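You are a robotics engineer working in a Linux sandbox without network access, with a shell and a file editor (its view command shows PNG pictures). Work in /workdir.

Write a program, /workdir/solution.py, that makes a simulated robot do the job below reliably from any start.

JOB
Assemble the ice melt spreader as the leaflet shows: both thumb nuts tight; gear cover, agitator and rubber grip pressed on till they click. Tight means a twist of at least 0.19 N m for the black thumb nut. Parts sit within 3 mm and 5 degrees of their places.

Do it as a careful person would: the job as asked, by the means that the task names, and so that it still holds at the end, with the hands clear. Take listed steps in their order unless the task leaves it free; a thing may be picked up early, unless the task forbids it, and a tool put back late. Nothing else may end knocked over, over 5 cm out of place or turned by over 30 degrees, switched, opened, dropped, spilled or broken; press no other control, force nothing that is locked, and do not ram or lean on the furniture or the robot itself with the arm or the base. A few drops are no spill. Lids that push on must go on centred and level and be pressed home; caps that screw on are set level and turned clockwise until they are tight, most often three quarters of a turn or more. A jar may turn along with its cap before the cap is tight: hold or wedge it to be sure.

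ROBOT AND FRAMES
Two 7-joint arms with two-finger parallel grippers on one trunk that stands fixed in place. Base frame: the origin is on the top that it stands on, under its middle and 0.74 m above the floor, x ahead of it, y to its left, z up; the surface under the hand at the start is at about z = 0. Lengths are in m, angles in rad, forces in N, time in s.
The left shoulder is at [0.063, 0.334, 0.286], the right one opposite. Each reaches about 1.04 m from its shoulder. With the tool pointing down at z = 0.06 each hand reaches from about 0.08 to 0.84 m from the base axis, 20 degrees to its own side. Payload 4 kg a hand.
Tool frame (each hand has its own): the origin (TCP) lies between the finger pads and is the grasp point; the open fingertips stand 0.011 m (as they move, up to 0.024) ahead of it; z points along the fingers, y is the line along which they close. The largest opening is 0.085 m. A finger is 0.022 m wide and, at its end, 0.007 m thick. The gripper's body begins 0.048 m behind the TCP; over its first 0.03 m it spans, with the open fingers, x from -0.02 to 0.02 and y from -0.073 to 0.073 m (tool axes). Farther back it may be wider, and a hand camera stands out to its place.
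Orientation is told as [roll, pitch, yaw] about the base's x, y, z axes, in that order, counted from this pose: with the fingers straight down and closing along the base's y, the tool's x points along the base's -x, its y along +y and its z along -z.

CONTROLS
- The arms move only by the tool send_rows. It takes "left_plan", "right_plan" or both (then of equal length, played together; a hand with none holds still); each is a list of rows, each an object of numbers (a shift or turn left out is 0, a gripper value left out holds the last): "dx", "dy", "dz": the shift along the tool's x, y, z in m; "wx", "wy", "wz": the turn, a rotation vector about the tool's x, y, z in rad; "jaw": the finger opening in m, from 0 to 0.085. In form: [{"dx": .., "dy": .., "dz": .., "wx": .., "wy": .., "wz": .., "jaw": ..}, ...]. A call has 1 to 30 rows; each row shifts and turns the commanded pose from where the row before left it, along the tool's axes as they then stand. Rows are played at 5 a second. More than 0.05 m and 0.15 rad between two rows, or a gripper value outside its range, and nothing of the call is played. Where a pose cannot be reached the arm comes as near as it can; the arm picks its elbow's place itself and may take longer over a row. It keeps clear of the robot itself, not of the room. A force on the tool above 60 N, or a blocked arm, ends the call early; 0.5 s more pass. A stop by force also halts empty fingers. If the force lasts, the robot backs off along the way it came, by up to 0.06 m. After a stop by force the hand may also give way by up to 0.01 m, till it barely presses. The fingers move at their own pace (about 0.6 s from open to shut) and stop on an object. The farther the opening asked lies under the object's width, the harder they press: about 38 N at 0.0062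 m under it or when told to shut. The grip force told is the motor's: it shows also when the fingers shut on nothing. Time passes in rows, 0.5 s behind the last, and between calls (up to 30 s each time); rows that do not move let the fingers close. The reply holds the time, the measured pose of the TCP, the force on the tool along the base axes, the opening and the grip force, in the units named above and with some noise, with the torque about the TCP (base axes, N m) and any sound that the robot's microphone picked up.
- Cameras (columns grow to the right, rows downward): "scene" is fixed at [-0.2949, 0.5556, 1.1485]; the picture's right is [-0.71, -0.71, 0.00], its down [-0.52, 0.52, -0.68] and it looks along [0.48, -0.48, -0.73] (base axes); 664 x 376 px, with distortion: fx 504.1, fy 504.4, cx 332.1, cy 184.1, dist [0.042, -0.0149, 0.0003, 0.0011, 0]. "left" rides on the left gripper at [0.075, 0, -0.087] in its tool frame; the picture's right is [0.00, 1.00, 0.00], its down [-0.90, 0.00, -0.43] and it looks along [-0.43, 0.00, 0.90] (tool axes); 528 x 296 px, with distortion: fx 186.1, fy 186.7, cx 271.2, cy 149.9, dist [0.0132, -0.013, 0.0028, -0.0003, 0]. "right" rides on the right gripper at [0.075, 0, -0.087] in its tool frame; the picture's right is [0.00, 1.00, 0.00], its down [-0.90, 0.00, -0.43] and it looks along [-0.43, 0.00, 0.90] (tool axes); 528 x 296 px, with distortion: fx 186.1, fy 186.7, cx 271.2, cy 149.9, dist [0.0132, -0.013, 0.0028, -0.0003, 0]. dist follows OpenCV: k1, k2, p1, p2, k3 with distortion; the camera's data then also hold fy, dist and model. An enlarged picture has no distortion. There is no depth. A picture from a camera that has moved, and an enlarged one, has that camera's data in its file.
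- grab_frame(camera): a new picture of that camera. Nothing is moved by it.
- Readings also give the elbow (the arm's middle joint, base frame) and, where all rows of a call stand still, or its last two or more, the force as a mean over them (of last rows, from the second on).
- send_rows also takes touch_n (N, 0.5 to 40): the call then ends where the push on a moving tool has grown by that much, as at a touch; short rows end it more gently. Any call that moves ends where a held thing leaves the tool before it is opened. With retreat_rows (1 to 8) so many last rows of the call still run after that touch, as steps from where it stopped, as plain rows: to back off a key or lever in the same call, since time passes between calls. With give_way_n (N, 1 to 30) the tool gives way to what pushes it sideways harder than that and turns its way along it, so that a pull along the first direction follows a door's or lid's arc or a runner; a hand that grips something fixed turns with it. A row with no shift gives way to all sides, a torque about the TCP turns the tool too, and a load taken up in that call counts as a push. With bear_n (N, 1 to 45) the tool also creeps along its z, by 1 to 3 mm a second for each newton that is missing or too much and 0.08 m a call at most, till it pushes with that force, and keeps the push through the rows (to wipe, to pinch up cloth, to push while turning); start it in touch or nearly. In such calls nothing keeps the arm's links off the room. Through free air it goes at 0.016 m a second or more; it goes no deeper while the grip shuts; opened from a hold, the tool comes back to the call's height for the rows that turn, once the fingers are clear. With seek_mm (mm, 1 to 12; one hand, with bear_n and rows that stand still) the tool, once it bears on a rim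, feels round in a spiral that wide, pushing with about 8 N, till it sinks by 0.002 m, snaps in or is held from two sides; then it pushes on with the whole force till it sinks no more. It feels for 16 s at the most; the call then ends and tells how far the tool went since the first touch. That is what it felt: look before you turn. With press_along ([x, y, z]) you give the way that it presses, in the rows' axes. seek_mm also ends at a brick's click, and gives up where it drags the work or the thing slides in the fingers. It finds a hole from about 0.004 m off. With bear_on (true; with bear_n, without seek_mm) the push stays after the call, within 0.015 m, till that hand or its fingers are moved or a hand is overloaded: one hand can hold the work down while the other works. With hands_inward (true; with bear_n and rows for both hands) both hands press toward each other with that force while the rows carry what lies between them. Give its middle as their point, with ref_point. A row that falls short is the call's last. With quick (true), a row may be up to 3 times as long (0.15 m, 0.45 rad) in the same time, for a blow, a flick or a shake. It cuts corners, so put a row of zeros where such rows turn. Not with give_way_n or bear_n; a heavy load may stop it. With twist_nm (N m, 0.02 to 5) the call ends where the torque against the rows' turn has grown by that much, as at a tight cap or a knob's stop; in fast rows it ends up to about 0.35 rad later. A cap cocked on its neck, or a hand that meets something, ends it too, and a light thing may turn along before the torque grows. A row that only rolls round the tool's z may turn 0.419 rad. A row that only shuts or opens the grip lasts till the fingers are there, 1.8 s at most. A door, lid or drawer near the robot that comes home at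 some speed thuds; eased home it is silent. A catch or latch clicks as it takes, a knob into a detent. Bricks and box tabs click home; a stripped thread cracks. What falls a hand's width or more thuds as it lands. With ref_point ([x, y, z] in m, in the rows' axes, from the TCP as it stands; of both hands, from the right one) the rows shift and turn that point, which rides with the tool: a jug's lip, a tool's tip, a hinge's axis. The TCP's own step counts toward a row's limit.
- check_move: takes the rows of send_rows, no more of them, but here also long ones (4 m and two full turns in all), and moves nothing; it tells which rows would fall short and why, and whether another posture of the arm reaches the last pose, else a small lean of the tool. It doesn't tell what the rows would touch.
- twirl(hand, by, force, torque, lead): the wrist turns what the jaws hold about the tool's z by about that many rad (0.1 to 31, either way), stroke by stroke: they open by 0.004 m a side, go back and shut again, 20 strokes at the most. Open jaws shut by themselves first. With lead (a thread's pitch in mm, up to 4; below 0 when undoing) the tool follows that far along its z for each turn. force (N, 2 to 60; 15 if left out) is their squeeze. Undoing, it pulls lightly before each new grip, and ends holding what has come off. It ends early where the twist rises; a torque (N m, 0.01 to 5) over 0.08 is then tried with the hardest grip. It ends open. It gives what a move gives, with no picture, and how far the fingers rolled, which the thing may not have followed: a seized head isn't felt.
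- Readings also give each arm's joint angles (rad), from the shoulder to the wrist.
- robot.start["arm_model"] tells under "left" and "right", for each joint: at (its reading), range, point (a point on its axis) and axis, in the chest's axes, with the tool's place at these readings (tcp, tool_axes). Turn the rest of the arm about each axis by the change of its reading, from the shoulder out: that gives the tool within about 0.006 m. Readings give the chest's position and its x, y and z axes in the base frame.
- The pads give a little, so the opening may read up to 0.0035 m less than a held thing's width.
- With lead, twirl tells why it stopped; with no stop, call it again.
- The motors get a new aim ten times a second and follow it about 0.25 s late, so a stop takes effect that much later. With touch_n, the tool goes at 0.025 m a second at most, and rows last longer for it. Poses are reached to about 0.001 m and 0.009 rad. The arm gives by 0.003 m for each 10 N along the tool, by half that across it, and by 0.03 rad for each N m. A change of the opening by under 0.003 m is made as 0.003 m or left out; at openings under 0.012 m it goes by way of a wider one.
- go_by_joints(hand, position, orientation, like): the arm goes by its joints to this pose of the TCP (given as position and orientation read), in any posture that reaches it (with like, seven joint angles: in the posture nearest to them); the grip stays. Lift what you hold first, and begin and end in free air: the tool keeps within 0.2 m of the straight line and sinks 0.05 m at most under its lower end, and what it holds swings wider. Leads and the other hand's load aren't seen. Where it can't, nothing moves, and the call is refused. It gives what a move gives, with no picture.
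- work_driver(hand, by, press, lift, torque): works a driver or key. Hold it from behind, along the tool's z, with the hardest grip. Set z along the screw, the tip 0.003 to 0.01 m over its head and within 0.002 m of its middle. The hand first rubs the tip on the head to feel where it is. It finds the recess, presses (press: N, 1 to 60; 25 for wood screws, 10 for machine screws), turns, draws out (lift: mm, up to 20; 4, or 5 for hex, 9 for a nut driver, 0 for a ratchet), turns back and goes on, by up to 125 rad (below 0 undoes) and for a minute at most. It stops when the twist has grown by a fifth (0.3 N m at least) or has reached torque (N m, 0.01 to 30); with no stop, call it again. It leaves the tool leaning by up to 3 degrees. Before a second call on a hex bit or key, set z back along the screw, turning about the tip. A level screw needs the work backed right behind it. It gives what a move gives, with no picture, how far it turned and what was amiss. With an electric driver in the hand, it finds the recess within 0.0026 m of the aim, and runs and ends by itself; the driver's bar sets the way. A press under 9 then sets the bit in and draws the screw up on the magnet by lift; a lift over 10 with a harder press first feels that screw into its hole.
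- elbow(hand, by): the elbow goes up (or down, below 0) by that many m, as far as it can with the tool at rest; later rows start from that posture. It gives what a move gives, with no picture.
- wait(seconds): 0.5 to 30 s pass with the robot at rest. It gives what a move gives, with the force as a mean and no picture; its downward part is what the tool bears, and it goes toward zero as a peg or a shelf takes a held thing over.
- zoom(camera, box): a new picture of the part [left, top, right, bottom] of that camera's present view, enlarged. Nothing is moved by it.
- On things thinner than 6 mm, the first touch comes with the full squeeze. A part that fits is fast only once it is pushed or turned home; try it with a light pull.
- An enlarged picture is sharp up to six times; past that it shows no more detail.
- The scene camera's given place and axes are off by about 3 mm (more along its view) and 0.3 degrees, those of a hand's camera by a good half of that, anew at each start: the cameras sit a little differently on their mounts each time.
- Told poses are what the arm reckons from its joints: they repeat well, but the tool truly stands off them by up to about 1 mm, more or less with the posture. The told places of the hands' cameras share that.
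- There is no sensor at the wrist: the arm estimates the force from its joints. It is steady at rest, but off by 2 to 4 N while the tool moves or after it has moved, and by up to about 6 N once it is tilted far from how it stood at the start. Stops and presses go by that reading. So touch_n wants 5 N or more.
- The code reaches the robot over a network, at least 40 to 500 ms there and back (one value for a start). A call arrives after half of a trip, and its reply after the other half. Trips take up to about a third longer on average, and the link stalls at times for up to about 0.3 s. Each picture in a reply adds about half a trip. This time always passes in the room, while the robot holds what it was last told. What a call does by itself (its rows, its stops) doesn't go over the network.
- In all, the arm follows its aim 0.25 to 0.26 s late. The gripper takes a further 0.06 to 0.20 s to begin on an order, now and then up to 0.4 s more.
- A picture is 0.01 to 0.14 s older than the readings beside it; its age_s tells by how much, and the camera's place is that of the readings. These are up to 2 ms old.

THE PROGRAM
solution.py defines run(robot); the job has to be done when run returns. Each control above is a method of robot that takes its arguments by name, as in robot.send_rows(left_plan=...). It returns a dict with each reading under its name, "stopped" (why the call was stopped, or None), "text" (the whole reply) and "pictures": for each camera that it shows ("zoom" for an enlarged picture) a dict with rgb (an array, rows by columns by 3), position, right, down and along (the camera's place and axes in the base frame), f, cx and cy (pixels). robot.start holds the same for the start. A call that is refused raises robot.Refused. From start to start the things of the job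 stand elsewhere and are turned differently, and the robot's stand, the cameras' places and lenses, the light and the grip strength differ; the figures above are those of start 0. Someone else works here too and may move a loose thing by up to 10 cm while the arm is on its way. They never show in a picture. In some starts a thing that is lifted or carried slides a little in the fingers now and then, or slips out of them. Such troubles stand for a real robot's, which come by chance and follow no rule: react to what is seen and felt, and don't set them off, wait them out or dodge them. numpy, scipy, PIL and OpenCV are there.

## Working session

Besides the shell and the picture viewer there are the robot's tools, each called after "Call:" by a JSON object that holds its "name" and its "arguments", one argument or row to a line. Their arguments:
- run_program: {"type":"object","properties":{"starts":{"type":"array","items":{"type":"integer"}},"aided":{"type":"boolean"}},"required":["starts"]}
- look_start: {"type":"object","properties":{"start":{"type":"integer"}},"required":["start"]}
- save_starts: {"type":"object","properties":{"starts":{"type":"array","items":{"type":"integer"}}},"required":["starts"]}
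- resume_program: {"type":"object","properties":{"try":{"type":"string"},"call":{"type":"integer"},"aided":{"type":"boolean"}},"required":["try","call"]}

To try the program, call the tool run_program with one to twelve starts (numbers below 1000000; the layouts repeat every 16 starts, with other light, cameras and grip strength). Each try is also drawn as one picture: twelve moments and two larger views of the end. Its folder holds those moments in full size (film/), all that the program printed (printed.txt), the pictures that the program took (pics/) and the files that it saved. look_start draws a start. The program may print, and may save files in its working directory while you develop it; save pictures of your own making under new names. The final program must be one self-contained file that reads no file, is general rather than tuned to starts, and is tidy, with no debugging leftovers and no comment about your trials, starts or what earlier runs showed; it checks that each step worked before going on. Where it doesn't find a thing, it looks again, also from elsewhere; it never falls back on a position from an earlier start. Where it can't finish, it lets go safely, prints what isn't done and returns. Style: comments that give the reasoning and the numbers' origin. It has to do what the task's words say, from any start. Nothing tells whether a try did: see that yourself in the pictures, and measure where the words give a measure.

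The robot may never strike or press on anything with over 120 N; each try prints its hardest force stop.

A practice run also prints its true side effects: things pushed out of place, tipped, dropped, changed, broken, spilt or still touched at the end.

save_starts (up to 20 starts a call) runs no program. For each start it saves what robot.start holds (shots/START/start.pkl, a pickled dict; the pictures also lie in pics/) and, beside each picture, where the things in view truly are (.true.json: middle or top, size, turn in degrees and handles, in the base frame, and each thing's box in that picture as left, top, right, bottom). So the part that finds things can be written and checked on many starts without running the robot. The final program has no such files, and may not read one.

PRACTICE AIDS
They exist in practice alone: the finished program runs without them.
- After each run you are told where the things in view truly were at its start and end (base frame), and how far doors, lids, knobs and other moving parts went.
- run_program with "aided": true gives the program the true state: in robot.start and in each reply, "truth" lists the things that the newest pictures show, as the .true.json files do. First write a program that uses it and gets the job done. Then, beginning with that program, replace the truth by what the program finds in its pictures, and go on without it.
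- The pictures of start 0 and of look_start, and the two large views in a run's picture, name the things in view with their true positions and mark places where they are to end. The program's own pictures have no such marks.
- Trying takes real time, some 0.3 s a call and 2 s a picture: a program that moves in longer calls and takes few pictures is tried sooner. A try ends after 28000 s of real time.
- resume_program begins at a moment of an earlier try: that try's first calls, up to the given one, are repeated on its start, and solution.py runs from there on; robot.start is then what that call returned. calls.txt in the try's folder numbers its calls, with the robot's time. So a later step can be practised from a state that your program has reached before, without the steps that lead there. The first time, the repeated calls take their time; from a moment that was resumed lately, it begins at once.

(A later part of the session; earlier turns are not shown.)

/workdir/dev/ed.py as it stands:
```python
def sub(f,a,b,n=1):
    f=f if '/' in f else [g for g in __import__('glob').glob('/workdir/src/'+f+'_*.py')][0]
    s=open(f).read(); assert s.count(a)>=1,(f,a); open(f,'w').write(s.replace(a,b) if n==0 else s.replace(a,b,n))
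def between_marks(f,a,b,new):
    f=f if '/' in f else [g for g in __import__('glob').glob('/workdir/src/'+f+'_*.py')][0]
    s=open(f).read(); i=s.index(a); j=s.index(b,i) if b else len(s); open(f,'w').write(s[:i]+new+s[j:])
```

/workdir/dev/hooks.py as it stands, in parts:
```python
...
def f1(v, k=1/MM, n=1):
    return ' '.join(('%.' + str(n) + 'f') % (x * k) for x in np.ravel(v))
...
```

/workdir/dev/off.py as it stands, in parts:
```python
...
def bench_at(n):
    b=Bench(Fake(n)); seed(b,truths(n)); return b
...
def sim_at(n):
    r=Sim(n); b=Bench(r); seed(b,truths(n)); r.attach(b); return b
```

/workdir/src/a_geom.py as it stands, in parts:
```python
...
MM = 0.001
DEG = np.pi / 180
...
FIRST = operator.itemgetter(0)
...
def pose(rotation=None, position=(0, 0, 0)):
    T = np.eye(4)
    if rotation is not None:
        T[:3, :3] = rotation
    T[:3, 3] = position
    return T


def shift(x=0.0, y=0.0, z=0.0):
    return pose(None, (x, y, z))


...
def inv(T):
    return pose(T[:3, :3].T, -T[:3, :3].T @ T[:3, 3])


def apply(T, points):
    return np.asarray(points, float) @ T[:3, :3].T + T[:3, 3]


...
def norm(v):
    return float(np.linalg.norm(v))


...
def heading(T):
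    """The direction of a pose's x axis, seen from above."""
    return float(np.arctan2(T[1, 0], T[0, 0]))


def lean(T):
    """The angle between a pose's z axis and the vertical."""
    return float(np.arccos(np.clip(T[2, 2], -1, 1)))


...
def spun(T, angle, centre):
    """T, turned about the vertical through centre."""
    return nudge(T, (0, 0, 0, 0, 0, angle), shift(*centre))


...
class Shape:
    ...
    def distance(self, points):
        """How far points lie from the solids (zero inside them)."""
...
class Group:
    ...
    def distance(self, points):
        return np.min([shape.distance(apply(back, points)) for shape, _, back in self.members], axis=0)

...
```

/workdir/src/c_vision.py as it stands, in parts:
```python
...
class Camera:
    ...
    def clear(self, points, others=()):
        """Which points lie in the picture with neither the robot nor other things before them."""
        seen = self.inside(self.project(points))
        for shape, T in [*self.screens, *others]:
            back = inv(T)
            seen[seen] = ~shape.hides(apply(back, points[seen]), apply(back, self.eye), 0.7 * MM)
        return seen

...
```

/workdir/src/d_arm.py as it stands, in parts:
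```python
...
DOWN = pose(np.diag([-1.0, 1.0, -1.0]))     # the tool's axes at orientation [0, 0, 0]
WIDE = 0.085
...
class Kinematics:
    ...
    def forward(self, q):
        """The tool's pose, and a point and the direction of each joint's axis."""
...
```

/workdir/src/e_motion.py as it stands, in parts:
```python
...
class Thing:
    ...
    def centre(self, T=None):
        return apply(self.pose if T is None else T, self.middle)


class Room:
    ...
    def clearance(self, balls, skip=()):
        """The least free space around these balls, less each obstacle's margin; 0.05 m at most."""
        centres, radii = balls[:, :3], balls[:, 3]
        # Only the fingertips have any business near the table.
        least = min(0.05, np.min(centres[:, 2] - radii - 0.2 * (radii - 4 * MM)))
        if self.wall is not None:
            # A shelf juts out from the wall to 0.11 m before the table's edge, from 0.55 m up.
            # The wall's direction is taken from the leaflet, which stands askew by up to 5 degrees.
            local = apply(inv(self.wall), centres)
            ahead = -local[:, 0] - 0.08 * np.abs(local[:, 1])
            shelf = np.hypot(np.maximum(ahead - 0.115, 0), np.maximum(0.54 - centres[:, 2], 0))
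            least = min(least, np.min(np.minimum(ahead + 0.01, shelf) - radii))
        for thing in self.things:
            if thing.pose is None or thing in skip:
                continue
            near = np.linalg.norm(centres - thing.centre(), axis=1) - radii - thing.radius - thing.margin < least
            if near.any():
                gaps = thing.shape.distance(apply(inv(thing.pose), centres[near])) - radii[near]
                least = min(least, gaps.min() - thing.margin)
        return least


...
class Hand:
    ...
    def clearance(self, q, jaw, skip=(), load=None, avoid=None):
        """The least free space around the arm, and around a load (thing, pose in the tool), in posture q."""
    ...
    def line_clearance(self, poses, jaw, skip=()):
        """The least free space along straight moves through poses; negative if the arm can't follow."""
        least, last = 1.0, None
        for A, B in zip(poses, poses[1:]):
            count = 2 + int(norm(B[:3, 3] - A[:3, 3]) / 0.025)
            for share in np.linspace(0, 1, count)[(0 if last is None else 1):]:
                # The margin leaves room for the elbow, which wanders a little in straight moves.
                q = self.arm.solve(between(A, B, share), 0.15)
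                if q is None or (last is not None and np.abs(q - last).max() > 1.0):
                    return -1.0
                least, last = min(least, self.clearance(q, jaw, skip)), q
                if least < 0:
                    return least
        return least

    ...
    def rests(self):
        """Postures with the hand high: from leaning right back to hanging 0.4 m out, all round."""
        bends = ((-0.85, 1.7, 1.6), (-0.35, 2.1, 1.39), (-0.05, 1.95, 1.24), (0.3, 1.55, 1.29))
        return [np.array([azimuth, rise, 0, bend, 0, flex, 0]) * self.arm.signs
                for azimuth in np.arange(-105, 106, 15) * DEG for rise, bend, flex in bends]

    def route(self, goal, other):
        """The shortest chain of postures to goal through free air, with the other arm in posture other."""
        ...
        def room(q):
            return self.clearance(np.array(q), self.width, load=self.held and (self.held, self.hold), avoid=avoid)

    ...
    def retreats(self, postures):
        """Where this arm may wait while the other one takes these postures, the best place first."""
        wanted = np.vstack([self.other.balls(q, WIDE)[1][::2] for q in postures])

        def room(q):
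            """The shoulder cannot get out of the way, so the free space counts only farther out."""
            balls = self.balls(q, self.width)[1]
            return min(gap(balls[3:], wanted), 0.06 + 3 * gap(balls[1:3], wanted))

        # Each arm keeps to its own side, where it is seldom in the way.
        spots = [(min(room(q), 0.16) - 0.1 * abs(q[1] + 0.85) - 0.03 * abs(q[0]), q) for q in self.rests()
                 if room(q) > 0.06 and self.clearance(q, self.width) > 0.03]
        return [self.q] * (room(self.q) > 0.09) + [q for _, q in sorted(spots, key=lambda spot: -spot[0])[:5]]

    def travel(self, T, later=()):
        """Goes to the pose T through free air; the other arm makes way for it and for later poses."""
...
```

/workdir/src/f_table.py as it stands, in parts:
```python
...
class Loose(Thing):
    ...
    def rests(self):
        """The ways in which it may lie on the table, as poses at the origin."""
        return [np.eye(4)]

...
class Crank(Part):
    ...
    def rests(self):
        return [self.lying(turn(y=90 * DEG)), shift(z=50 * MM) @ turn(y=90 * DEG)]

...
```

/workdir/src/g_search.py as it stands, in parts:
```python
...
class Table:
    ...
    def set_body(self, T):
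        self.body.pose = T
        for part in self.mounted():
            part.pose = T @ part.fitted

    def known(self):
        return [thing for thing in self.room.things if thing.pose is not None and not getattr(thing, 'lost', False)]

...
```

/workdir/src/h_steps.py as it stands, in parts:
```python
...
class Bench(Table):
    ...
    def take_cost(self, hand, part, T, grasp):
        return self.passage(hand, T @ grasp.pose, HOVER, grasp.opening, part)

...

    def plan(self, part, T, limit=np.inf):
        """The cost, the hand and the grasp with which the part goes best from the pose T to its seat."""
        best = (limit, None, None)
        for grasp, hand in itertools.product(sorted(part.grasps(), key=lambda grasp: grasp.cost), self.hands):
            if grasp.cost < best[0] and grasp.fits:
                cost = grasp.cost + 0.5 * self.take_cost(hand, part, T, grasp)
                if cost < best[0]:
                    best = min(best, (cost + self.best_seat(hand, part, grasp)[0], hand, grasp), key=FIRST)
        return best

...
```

View /tmp/a.png

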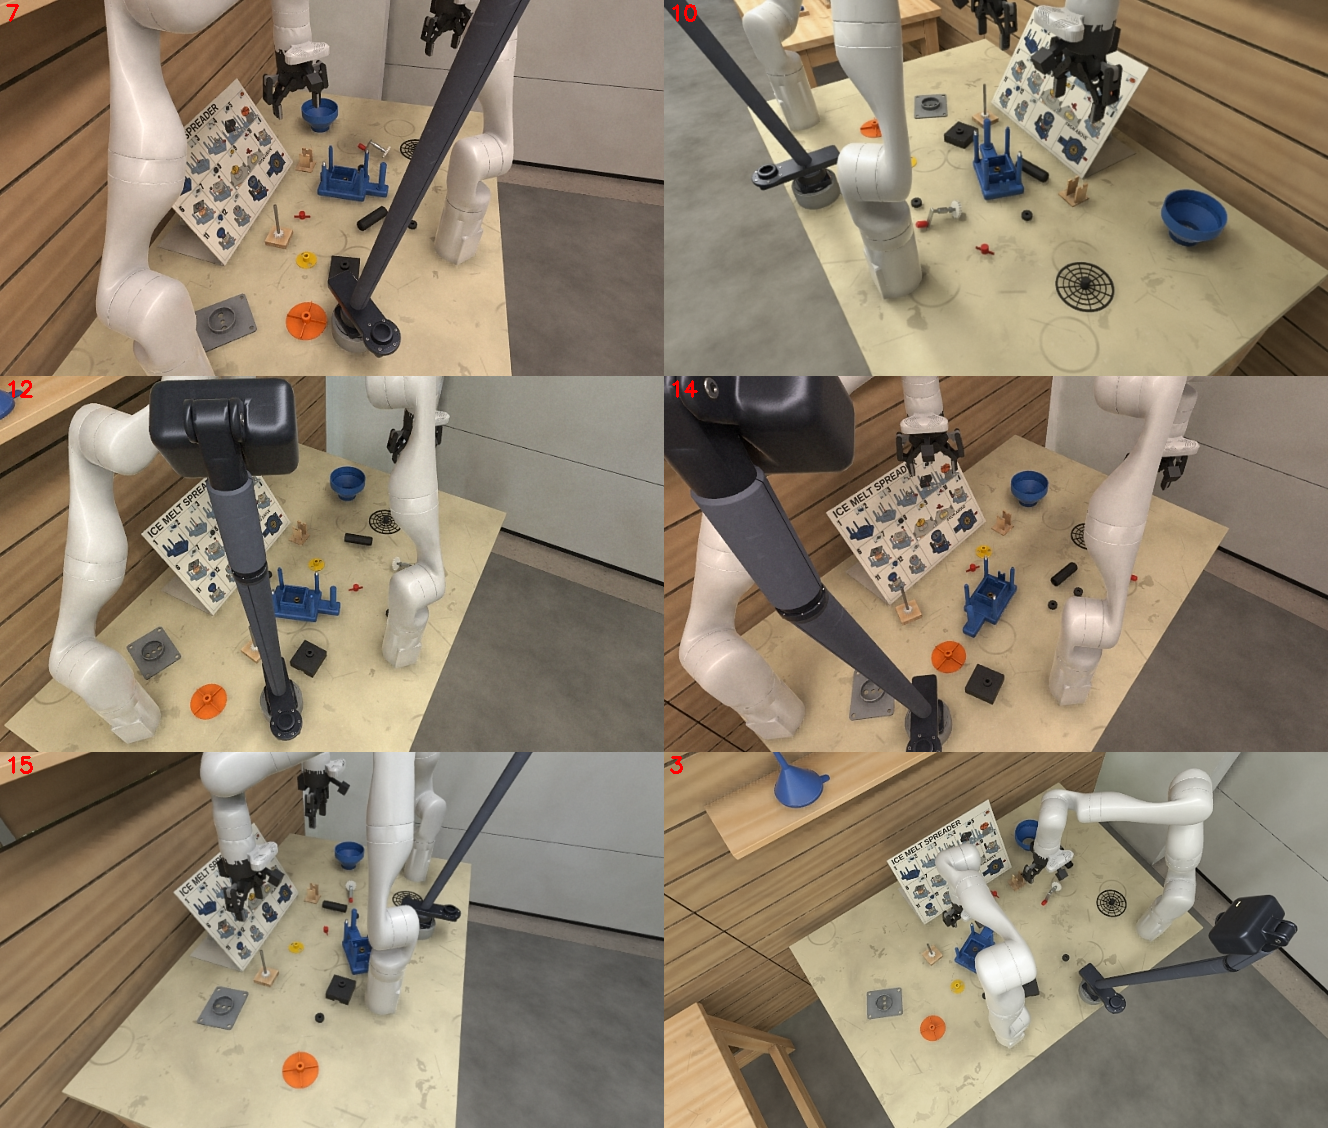

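```bash
cd /workdir && cat > dev/t6.py <<'E'
exec(open('/workdir/dev/off.py').read())
for n in range(16):
    b=bench_at(n); W=inv(b.room.wall)
    print(n,'wall dir %.0f'%(heading(b.room.wall)/DEG),'L sh',f1(apply(W,b.hands[0].arm.shoulder)[:2],n=0),'R sh',f1(apply(W,b.hands[1].arm.shoulder)[:2],n=0),'| body base',f1(b.body.pose[:2,3],n=0),'hd %.0f'%(heading(b.body.pose)/DEG),'dist to sh',f1([norm((b.body.pose[:3,3]-h.arm.shoulder)[:2]) for h in b.hands],n=0), '| in wall frame',f1(apply(W,b.body.pose[:3,3])[:2],n=0))
E
python3 dev/t6.py
```

```text
0 wall dir 0 L sh -693 542 R sh -693 -118 | body base 308 -222 hd -92 dist to sh 605 271 | in wall frame -445 -10
1 wall dir -1 L sh -732 355 R sh -721 -305 | body base 456 -110 hd 8 dist to sh 592 453 | in wall frame -329 -78
2 wall dir 43 L sh -280 512 R sh -730 30 | body base 354 -160 hd 136 dist to sh 571 340 | in wall frame -398 -47
3 wall dir 0 L sh -731 192 R sh -731 -468 | body base 368 252 hd 114 dist to sh 318 659 | in wall frame -423 114
4 wall dir 4 L sh -644 511 R sh -690 -148 | body base 246 -233 hd -72 dist to sh 593 210 | in wall frame -497 -64
5 wall dir 0 L sh -742 494 R sh -742 -166 | body base 461 -204 hd -7 dist to sh 668 420 | in wall frame -341 -40
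6 wall dir 2 L sh -719 85 R sh -742 -575 | body base 367 301 hd -4 dist to sh 308 702 | in wall frame -413 45
7 wall dir 40 L sh -303 478 R sh -727 -27 | body base 386 -217 hd 46 dist to sh 637 345 | in wall frame -404 -151
8 wall dir 45 L sh -316 468 R sh -783 1 | body base 413 -103 hd 60 dist to sh 559 419 | in wall frame -373 -88
9 wall dir 0 L sh -734 430 R sh -734 -230 | body base 379 -66 hd 4 dist to sh 508 414 | in wall frame -415 34
10 wall dir 0 L sh -723 434 R sh -723 -226 | body base 392 -193 hd -109 dist to sh 619 359 | in wall frame -391 -89
11 wall dir 1 L sh -723 205 R sh -735 -454 | body base 428 152 hd 118 dist to sh 408 606 | in wall frame -359 21
12 wall dir 46 L sh -248 521 R sh -722 62 | body base 273 -100 hd 66 dist to sh 480 313 | in wall frame -409 69
13 wall dir 4 L sh -685 684 R sh -731 26 | body base 291 -299 hd 3 dist to sh 670 233 | in wall frame -498 41
14 wall dir 45 L sh -257 563 R sh -724 96 | body base 322 -170 hd -34 dist to sh 564 307 | in wall frame -425 25
15 wall dir -2 L sh -638 162 R sh -615 -497 | body base 156 184 hd 121 dist to sh 174 523 | in wall frame -537 20
```

```bash
cd /workdir && cat > dev/t6.py <<'E'
exec(open('/workdir/dev/off.py').read())
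b=bench_at(12); h=b.hands[0]
print(h.arm.upper,h.arm.fore,h.arm.hand,h.arm.shoulder,h.arm.signs)
for q in h.rests()[:4]:
    T,p,_=h.arm.forward(q); print(f1(q,1,2),'tool r',f1(norm((T[:3,3]-h.arm.shoulder)[:2]),n=0),'z',f1(T[2,3],n=0),'elbow z',f1(p[3,2],n=0),'wrist z',f1(p[5,2],n=0),'lean',lean(T@DOWN)/DEG)
for n in (7,12,14,15,10):
  b=bench_at(n)
  for h in b.hands:
    print(n,h.name)
    for rise,bend,flex in ((-0.85, 1.7, 1.6), (-0.35, 2.1, 1.39), (-0.05, 1.95, 1.24), (0.3, 1.55, 1.29)):
        print(' ',' '.join('%3.0f'%(h.clearance(np.array([a*DEG,rise,0,bend,0,flex,0])*h.arm.signs,WIDE)/MM) for a in range(-165,166,15)))
E
python3 dev/t6.py
```

```text
0.4208438524619445 0.31434083153229575 0.3095000660326015 [0.0599 0.3298 0.2857] [-1.  1.  1.  1.  1.  1.  1.]
1.83 -0.85 0.00 1.70 0.00 1.60 0.00 tool r 117 z 533 elbow z 563 wrist z 771 lean 39.624926429548985
1.83 -0.35 0.00 2.10 0.00 1.39 0.00 tool r 165 z 316 elbow z 681 wrist z 625 lean 0.09084687775047343
1.83 -0.05 0.00 1.95 0.00 1.24 0.00 tool r 277 z 295 elbow z 706 wrist z 604 lean 0.0908542568363143
1.83 0.30 0.00 1.55 0.00 1.29 0.00 tool r 427 z 292 elbow z 688 wrist z 601 lean 0.09088813827485372
7 left
  -55 -86 -98 -88 -57 -55 -55   9  50  50  35  24  14  11   9 -27  10  23  33  50  50  15 -55
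  -29 -44 -50 -47 -33 -11  18  50  50  50  17 -18 -44 -50 -50 -50 -44 -18  17  50  50  50  26
   50  50  26 -28 -15  36  50  50  50  27 -40 -50 -63 -97 -107 -96 -62 -50 -39  28  50  50  50
   50  50  -4 -60   1  50  50  50  50 -13 -50 -118 -194 -242 -257 -241 -192 -115 -50 -10  50  50  50
7 right
   50  50  50  50  50  50  11 -27  21  50  50  50  50  50  50  50  50  50  50  50  50  50  50
   50  50  50  50  50  50  50  50  50  50  50  50  50  50  50  50  50  50  50  50  50  50  50
   50  50  50  50  50  50  50  50  50  50  50  50  50  50  50  50  50  36 -15 -28  27  50  50
   50  50  50  50  50  50  50  50  50  50  50  50  50  50  50  50  50  50   1 -60  -3  50  50
12 left
  -94 -134 -154 -153 -130 -87 -55 -55  -0   2  -9 -11 -20 -20 -20 -27 -20 -20  -9  -9   5 -11 -55
  -55 -55 -55 -55 -55 -55 -53 -20  17  15 -26 -50 -50 -50 -53 -51 -50 -50 -50 -18  24  18 -19
   22  18  15 -29 -15  16  19  24  29  -3 -50 -50 -101 -144 -164 -161 -136 -89 -50 -50  13  38  32
   50  50  -4 -60   1  50  50  50  38 -28 -50 -140 -224 -285 -314 -310 -274 -206 -117 -50  -2  50  50
12 right
   50  50  50  50  50  50  11 -27  21  50  50  50  50  50  50  50  50  50  50  50  50  50  50
   50  50  50  50  50  50  50  50  50  50  50  50  50  50  50  50  50  50  50  50  50  50  50
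   50  50  50  50  50  50  50  50  50  50  50  50  50  50  50  50  50  36 -15 -28  26  50  50
   50  50  50  50  50  50  50  50  50  50  50  50  50  50  50  50  50  50   1 -60  -3  50  50
14 left
  -91 -130 -149 -146 -122 -78 -55 -55  11   6  -9  -9 -20 -20 -20 -27 -20 -20  -9  -9  12 -10 -55
  -55 -55 -55 -55 -55 -55 -45 -12  25  18 -23 -50 -50 -50 -50 -50 -50 -50 -48 -10  33  21 -15
   28  24  21 -28 -15  22  25  30  35  -2 -50 -50 -99 -140 -158 -155 -128 -80 -50 -47  24  43  38
   50  50  -4 -60   1  50  50  50  43 -29 -50 -140 -223 -282 -309 -303 -264 -195 -104 -50  12  50  50
14 right
   50  50  50  50  50  50  11 -27  21  50  50  50  50  50  50  50  50  50  50  50  50  50  50
   50  50  50  50  50  50  50  50  50  50  50  50  50  50  50  50  50  50  50  50  50  50  50
   50  50  50  50  50  50  50  50  50  50  50  50  50  50  50  50  50  36 -15 -29  26  50  50
   50  50  50  50  50  50  50  50  50  50  50  50  50  50  50  50  50  50   1 -60  -4  50  50
15 left
   50  50  50  50  50  50  50  50  50  50  50  50  50  50  21 -27  11  50  50  50  50  50  50
   50  50  50  50  50  50  50  50  50  50  50  50  50  50  50  50  50  50  50  50  50  50  50
   50  50  26 -28 -15  36  50  50  50  50  50  50  50  50  50  50  50  50  50  50  50  50  50
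   50  50  -4 -60   1  50  50  50  50  50  50  33  42  50  50  50  50  50  50  50  50  50  50
15 right
   50  50  50  50  50  50  11 -27  21  50  50  50  50  50  50  50  50  50  50  50  50  50  50
   50  50  50  50  50  50  50  50  50  50  50  50  50  50  50  50  50  50  50  50  50  50  50
   50  50  50  50  50  50  50  50  50  50  50  50  50  50  50  50  50  36 -15 -29  26  50  50
   50  50  50  50  50  50  50  50  50  17 -13 -15  13  50  50  50  50  50   1 -60  -4  50  50
10 left
   50  50  50  50  50  50  50  50  50  50  50  50  50  50  21 -27  11  50  50  50  50  50  50
   50  50  50  50  50  50  50  50  50  50  50  50  50  50  50  50  50  50  50  50  50  50  50
   50  50  27 -28 -15  36  50  50  50  50  50  50  50  50  50  50  50  50  50  50  50  50  50
   50  50  -3 -60   1  50  50  50  50  50  50  50  50  50  50  50  50  50  50  50  50  50  50
10 right
   50  50  50  50  50  50  11 -27  21  50  50  50  50  50  50  50  50  50  50  50  50  50  50
   50  50  50  50  50  50  50  50  50  50  50  50  50  50  50  50  50  50  50  50  50  50  50
   50  50  50  50  50  50  50  50  50  50  50  50  50  50  50  50  50  36 -15 -29  26  50  50
   50  50  50  50  50  50  50  50  50  50  50  50  50  50  50  50  50  50   2 -60  -4  50  50
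```

```bash
cd /workdir && cat > /tmp/e.py <<'E'
exec(open('/workdir/dev/ed.py').read())
sub('e','''        bends = ((-0.85, 1.7, 1.6), (-0.35, 2.1, 1.39), (-0.05, 1.95, 1.24), (0.3, 1.55, 1.29))
        return [np.array([azimuth, rise, 0, bend, 0, flex, 0]) * self.arm.signs
                for azimuth in np.arange(-105, 106, 15) * DEG for rise, bend, flex in bends]''',
'''        bends = ((-0.85, 1.7, 1.6), (-0.35, 2.1, 1.39), (-0.15, 1.3, 1.8), (-0.05, 1.95, 1.24), (0.3, 1.55, 1.29))
        return [np.array([azimuth, rise, 0, bend, 0, flex, 0]) * self.arm.signs
                for azimuth in np.arange(-165, 166, 15) * DEG for rise, bend, flex in bends]''')
sub('e','''                 if room(q) > 0.06 and self.clearance(q, self.width) > 0.03]''','''                 if room(q) > 0.05 and self.clearance(q, self.width) > 0.02]''')
sub('e','''        least, last = 1.0, None
''','''        # The other arm can lean away, but its shoulder stays where it is.
        least, last, shoulder = 1.0, None, np.r_[self.other.arm.shoulder, 0.06][None]
''')
sub('e','''self.clearance(q, jaw, skip)), q''','''self.clearance(q, jaw, skip, avoid=shoulder)), q''')
E
python3 /tmp/e.py; (python3 dev/t4.py 7 10 12 > /tmp/o1 2>&1 & python3 dev/t4.py 14 15 3 > /tmp/o2 2>&1; wait); cat /tmp/o1 /tmp/o2
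```

```text
7: nut D r15/inf to 440 -80 | nut D l15/inf to 400 0 | 16s 285 calls
10: crank D l1/4.0 to 275 84 | nut D r15/inf to 400 0 | grip l29/2.7 | 16s 285 calls
12: crank r11/3.5 | STUCK start 50.0 goal 40.2 spots 5 0.00 -0.85 -0.00 1.70 -0.00 1.60 -0.00 | 0.99 0.42 0.00 1.67 0.03 1.23 0.15 | 1.11 0.50 0.00 1.56 0.00 1.08 2.19 !! gear crank the right arm finds no free way | STUCK start 50.0 goal 24.2 spots 5 0.00 -0.85 -0.00 1.70 -0.00 1.60 -0.00 | 1.29 0.99 0.00 0.88 -0.00 1.28 -0.35 | 0.79 -0.15 0.00 1.30 0.00 1.80 0.00 !! hopper deck the right arm finds no free way | !! black thumb nut ? | 22s 198 calls
14: nut D r15/inf to 400 -40 | STUCK start 50.0 goal 13.9 spots 5 -0.26 -0.85 -0.00 1.70 -0.00 1.60 -0.00 | 1.17 0.65 0.00 1.62 0.23 1.62 0.25 | 1.09 0.68 0.00 1.19 -0.00 1.27 0.03 !! rubber grip the right arm finds no free way | 21s 250 calls
15: !! gear crank no hand can bring the gear crank to its place | cover D r15/6.1 to 394 84 | disc l30/2.6 | nut D r15/inf to 400 40 | TWIRL-HITS -26 48s 265 calls
3: crank D l1/inf to 370 44 | crank l21/5.1 | SHORT left -0.00 0.44 0.00 2.40 -0.00 0.30 -1.99 ['put_in', 'lower', 'move'] grip r29/3.0 | 41s 266 calls
```

```bash
cd /workdir && cat > /tmp/e.py <<'E'
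exec(open('/workdir/dev/ed.py').read())
between_marks('e','    def rests(self):','    def route(','''    def rests(self):
        """Postures with the hand high, all round: from leaning right back to hanging 0.4 m out, and
        stretched upward, which gets an arm past the shelf where its shoulder stands close to the wall."""
        bends = ((-0.85, 1.7, 1.6), (-0.35, 2.1, 1.39), (-0.05, 1.95, 1.24), (0.3, 1.55, 1.29), (-0.45, 0.6, 0.4))
        return [np.array([azimuth, rise, 0, bend, 0, flex, 0]) * self.arm.signs
                for azimuth in np.arange(-165, 166, 15) * DEG for rise, bend, flex in bends]

''')
between_marks('e',"        # Each arm keeps to its own side",'    def travel(','''        # Each arm keeps to its own side, where it is seldom in the way.
        spots = [(min(room(q), 0.16) - 0.1 * abs(q[1] + 0.85) - 0.03 * abs(q[0]) - 0.1 * (abs(q[3]) < 1), q)
                 for q in self.rests() if room(q) > 0.05 and self.clearance(q, self.width) > 0.02]
        # Neighbours tend to fail alike, so only places that differ are kept.
        chosen = []
        for _, q in sorted(spots, key=FIRST, reverse=True):
            chosen += [q] * all(norm(q - kept) > 0.7 for kept in chosen)
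        return [self.q] * (room(self.q) > 0.09) + chosen[:8]

''')
E
python3 /tmp/e.py; (python3 dev/t4.py 12 7 > /tmp/o1 2>&1 & python3 dev/t4.py 14 8 2 > /tmp/o2 2>&1; wait); cat /tmp/o1 /tmp/o2
```

```text
12: crank r11/3.5 | STUCK start 50.0 goal 40.2 spots 6 0.00 -0.85 -0.00 1.70 -0.00 1.60 -0.00 | 0.99 0.42 0.00 1.67 0.03 1.23 0.15 | 1.11 0.50 0.00 1.56 0.00 1.08 2.19 !! gear crank the right arm finds no free way | STUCK start 50.0 goal 15.8 spots 6 0.00 -0.85 -0.00 1.70 -0.00 1.60 -0.00 | 0.95 0.25 0.00 1.96 -0.00 0.93 -2.41 | 0.79 -0.05 0.00 1.95 0.00 1.24 0.00 !! spinner disc the right arm finds no free way | STUCK start 50.0 goal 24.2 spots 5 0.00 -0.85 -0.00 1.70 -0.00 1.60 -0.00 | 1.29 0.99 0.00 0.88 -0.00 1.28 -0.35 | 0.79 -0.05 0.00 1.95 0.00 1.24 0.00 !! hopper deck the right arm finds no free way | !! black thumb nut ? | 39s 188 calls
7: nut D r15/inf to 440 -80 | nut D l15/inf to 400 0 | 15s 285 calls
14: nut D r15/inf to 400 -40 | 13s 267 calls
8: crank r10/2.6 | 11s 259 calls
2: 9s 244 calls
```

```bash
cd /workdir && cat > dev/t6.py <<'E'
exec(open('/workdir/dev/off.py').read())
b=sim_at(12); L,R=b.hands
L.q=np.array([1.11,0.5,0,1.56,0,1.08,2.19]); R.q=np.array([0,-0.85,0,1.7,0,1.6,0])
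w=np.array([0.99,0.42,0,1.67,0.03,1.23,0.15])
print(f1(R.arm.forward(w)[0][:3,3],n=0), f1(L.arm.forward(L.q)[0][:3,3],n=0), L.clearance(L.q,WIDE))
for s in L.retreats([w]):
    t=time.time(); m=R.route(w,s); th=L.route(s,R.q)
    print(f1(s,1,2),m and len(m),th and len(th),'%.1f'%(time.time()-t), L.clearance(s,WIDE))
for rise,bend,flex in ((-0.85, 1.7, 1.6),(-0.85,1.7,2.0), (-0.45,0.6,0.4),(-0.3,0.35,0.35),(-0.6,0.6,0.4)):
        print(' ',' '.join('%3.0f'%(L.clearance(np.array([a*DEG,rise,0,bend,0,flex,0])*L.arm.signs,WIDE)/MM) for a in range(-165,166,15)))
E
python3 dev/t6.py
```

```text
280 -8 209 272 -101 198 0.05
-2.36 -0.35 0.00 2.10 0.00 1.39 0.00 1 None 0.4 0.023698002283233904
-0.00 -0.45 0.00 0.60 0.00 0.40 0.00 1 None 0.4 0.024796286651167752
-0.79 -0.45 0.00 0.60 0.00 0.40 0.00 1 None 0.3 0.047258569761900335
2.88 -0.05 0.00 1.95 0.00 1.24 0.00 1 None 0.4 0.021938441144908873
-1.57 -0.45 0.00 0.60 0.00 0.40 0.00 1 None 0.4 0.029104344120010995
-2.62 0.30 0.00 1.55 0.00 1.29 0.00 1 None 0.4 0.05
  -94 -134 -154 -153 -130 -87 -55 -55  -0   2  -9 -11 -20 -20 -20 -27 -20 -20  -9  -9   5 -11 -55
  -94 -134 -154 -153 -130 -87 -55 -55  -0  20  26  27  18  12  10 -27  11  18  28  21  16 -11 -55
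  -55 -55 -55 -55 -55 -55 -55 -34  13  16  18  25  32  38  47  44  35  29  21  15  13  11 -35
  -55 -55 -55 -55 -55 -55 -41 -13  16  17  22  30  42  50  50  50  48  37  25  17  14  13 -11
  -55 -60 -76 -75 -58 -55 -55 -53   3  38  50  50  50  50  50  50  50  50  50  50  27  -9 -55
```

```bash
cd /workdir && cat > /tmp/e.py <<'E'
exec(open('/workdir/dev/ed.py').read())
sub('e','((-0.85, 1.7, 1.6), (-0.35, 2.1, 1.39), (-0.05, 1.95, 1.24), (0.3, 1.55, 1.29), (-0.45, 0.6, 0.4))','((-0.85, 1.7, 1.85), (-0.35, 2.1, 1.39), (-0.05, 1.95, 1.24), (0.3, 1.55, 1.29), (-0.55, 0.6, 0.4))')
sub('e','''            # The wall's direction is taken from the leaflet, which stands askew by up to 5 degrees.
''','''            # The wall's direction is taken from the leaflet, which stands askew by up to 5 degrees;
            # the 2 cm of free air on all long ways cover part of that doubt.
''')
sub('e',"ahead = -local[:, 0] - 0.08 * np.abs(local[:, 1])","ahead = -local[:, 0] - np.maximum(0.08 * np.abs(local[:, 1]) - 0.02, 0)")
sub('h','''    def plan(self, part, T, limit=np.inf):
        """The cost, the hand and the grasp with which the part goes best from the pose T to its seat."""''','''    def plan(self, part, T, limit=np.inf):
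        """The cost, the hand and the grasp with which the part goes best to its seat, from the pose T if given."""''')
sub('h',"cost = grasp.cost + 0.5 * self.take_cost(hand, part, T, grasp)","cost = grasp.cost + (0 if T is None else 0.5 * self.take_cost(hand, part, T, grasp))")
E
python3 /tmp/e.py; (python3 dev/t4.py 12 7 > /tmp/o1 2>&1 & python3 dev/t4.py 14 8 2 > /tmp/o2 2>&1; wait); cat /tmp/o1 /tmp/o2
cat > dev/t6.py <<'E'
exec(open('/workdir/dev/off.py').read())
for n in (15,3,12):
  b=sim_at(n); home=b.body.pose; b.parts[0].fitted=b.parts[0].seat; 
  for dx in (-45,-30,-15,0,15,30,45):
    row=[]
    for dy in (-45,-30,-15,0,15,30,45):
        b.set_body(shift(dx*MM,dy*MM)@home); b.passages.clear()
        c,h,g=b.plan(b.parts[1],None)
        P=apply(b.body.pose,b.body.outline)
        gp=min(t.shape.distance(apply(inv(t.pose),P)).min() for t in b.known() if t not in (b.body,b.parts[0]))
        row.append('%s%4.1f/%2.0f'%(h.name[0] if h else ' ',c,gp/MM))
    print(n,dx,' '.join(row))
E
python3 dev/t6.py
```

```text
12: crank r11/3.5 | !! black thumb nut ? | 11s 237 calls
7: nut D r15/inf to 440 -80 | nut D l15/inf to 400 0 | 15s 284 calls
14: nut D r15/inf to 400 -40 | 13s 274 calls
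8: crank r10/2.6 | 10s 250 calls
2: 10s 247 calls
15 -45   inf/37   inf/49   inf/46   inf/35   inf/22   inf/ 8   inf/ 0
15 -30   inf/28   inf/41   inf/49   inf/34   inf/20   inf/11   inf/ 3
15 -15   inf/23   inf/35   inf/46   inf/32   inf/17   inf/ 2   inf/ 2
15 0   inf/14   inf/25   inf/38   inf/32   inf/17   inf/ 2   inf/ 2
15 15   inf/ 5   inf/20   inf/35   inf/31   inf/16   inf/ 1   inf/ 1
15 30   inf/ 7   inf/21   inf/31   inf/31   inf/16   inf/ 1   inf/ 1
15 45   inf/17   inf/12   inf/19   inf/22   inf/14   inf/ 0   inf/ 0
3 -45 r 3.8/65 r 3.9/53 r 4.0/41   inf/32   inf/24 l 5.5/17 l 5.2/ 8
3 -30 r 3.8/74 r 3.9/63 r 4.0/53   inf/42   inf/30 l 5.1/21 l 4.6/14
3 -15 r 3.9/84 r 4.0/74   inf/60   inf/48 l 5.2/35 l 4.6/25 l 2.8/18
3 0 r 3.9/79 r 4.0/66 l 5.0/55 l 5.0/47 l 2.8/42 l 2.6/28 l 2.4/14
3 15 r 3.9/70 r 4.1/58 l 2.7/45 l 2.6/34 l 2.4/27 l 2.2/25 l 2.1/15
3 30 l 2.5/61 l 2.4/53 l 2.3/39 l 2.2/25 l 2.0/13 l 1.9/11 l 1.8/ 8
3 45 l 2.1/54 l 2.0/52 l 1.9/37 l 1.9/22 l 1.8/ 7 l 1.6/ 0 l 1.5/ 0
12 -45 l 0.7/52 l 0.8/58 l 0.9/48 l 1.0/37 l 1.1/26 l 1.2/17 l 1.4/ 9
12 -30 l 0.7/43 l 0.7/56 l 0.8/58 l 0.9/47 l 1.0/38 l 1.1/29 l 1.2/24
12 -15 l 0.6/38 l 0.7/53 l 0.7/64 l 0.8/59 l 0.9/50 l 1.0/42 l 1.1/39
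12 0 l 0.6/38 l 0.6/45 l 0.7/51 l 0.7/48 l 0.8/45 l 0.9/47 l 0.9/52
12 15 l 0.6/26 l 0.6/31 l 0.6/38 l 0.6/33 l 0.7/30 l 0.8/33 l 0.8/39
12 30 l 0.6/14 l 0.6/17 l 0.6/29 l 0.6/20 l 0.6/15 l 0.7/19 l 0.7/28
12 45 l 0.6/ 0 l 0.6/10 l 0.6/21 l 0.6/ 8 l 0.6/ 0 l 0.6/ 6 l 0.7/16
```

```bash
cd /workdir && cat > dev/t6.py <<'E'
exec(open('/workdir/dev/off.py').read())
for n in (15,):
  b=sim_at(n); home=b.body.pose; b.parts[0].fitted=b.parts[0].seat; c0=b.body.centre()
  for a in (-60,-45,-27,27,45,60):
   for dx in (-30,0,30,45,80):
    row=[]
    for dy in (-80,-45,-30,0,30):
        b.set_body(shift(dx*MM,dy*MM)@spun(home,a*DEG,c0)); b.passages.clear()
        c,h,g=b.plan(b.parts[1],None)
        P=apply(b.body.pose,b.body.outline)
        gp=min(t.shape.distance(apply(inv(t.pose),P)).min() for t in b.known() if t not in (b.body,b.parts[0]))
        row.append('%s%4.1f/%2.0f'%(h.name[0] if h else ' ',c,gp/MM))
    print(a,dx,' '.join(row))
E
python3 dev/t6.py
```

```text
-60 -30 r 2.3/22 r 2.4/33 r 3.0/41 r 3.1/32   inf/ 2
-60 0 r 2.3/23 r 2.9/48 r 3.0/61 r 3.1/31 r 3.7/ 1
-60 30 r 2.3/ 5 r 3.0/38 r 3.0/51 r 3.2/30 r 3.8/ 0
-60 45 r 2.4/11 l 2.9/32 l 3.0/39 l 3.1/31 l 3.1/ 8
-60 80 l 1.8/ 5 l 1.9/ 4 l 2.0/11 l 2.1/ 6 l 2.1/17
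-45 -30 r 2.3/41 r 3.3/48   inf/53   inf/36   inf/16
-45 0 r 2.3/19 r 3.0/50 r 3.0/54 r 3.8/35   inf/ 5
-45 30 r 2.4/17 r 3.0/20 r 3.0/28 r 3.2/34 r 3.8/ 4
-45 45 r 2.4/17 r 3.0/ 7 r 3.1/18 r 3.2/33 r 3.8/ 3
-45 80 r 2.9/10 r 3.1/ 9 r 3.1/11 r 3.7/ 6 l 3.3/15
-27 -30   inf/40   inf/49   inf/54   inf/31   inf/ 3
-27 0 r 3.8/25   inf/21   inf/29   inf/38   inf/ 8
-27 30 r 2.9/ 9 r 3.6/ 1 r 3.9/16   inf/37   inf/12
-27 45 r 2.3/14 r 3.0/ 8 r 3.0/20 r 3.2/22 r 3.8/13
-27 80 r 1.7/ 0 r 2.3/ 5 r 2.3/ 2 r 2.5/ 9 r 3.8/16
27 -30 r 0.6/ 2 r 1.3/32   inf/46   inf/31   inf/ 3
27 0 r 0.6/ 7 r 1.3/33   inf/34   inf/27   inf/22
27 30 r 0.6/11 r 1.3/22   inf/ 8   inf/ 0   inf/16
27 45 r 0.6/ 1 r 1.3/11   inf/ 2   inf/ 9   inf/ 1
27 80 r 0.6/ 0 r 1.3/ 3 r 1.3/ 0   inf/ 8   inf/16
45 -30 r 1.3/13 r 1.3/45 r 1.0/50   inf/50   inf/20
45 0 r 0.5/23 r 0.5/25 r 0.6/20   inf/29   inf/25
45 30 r 0.5/ 5 r 0.5/ 0 r 0.6/ 5 r 3.7/ 2   inf/23
45 45 r 0.5/10 r 0.5/ 3 r 0.6/ 6 r 1.6/ 4   inf/27
45 80 r 0.5/ 1 r 0.5/ 0 r 0.5/12 r 1.3/11   inf/10
60 -30   inf/ 0 r 1.3/25 r 1.3/38 r 1.3/55 r 1.3/46
60 0   inf/18 r 1.3/24 r 1.3/24 r 0.5/29   inf/44
60 30 r 3.5/ 1 r 0.6/ 1 r 0.5/ 0 r 0.5/19   inf/47
60 45 r 1.3/ 2 r 0.6/ 2 r 0.5/ 4 r 0.5/28 r 3.7/32
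60 80 r 0.6/ 6 r 0.6/ 9 r 0.5/ 7 r 0.5/ 6 r 0.6/ 0
```

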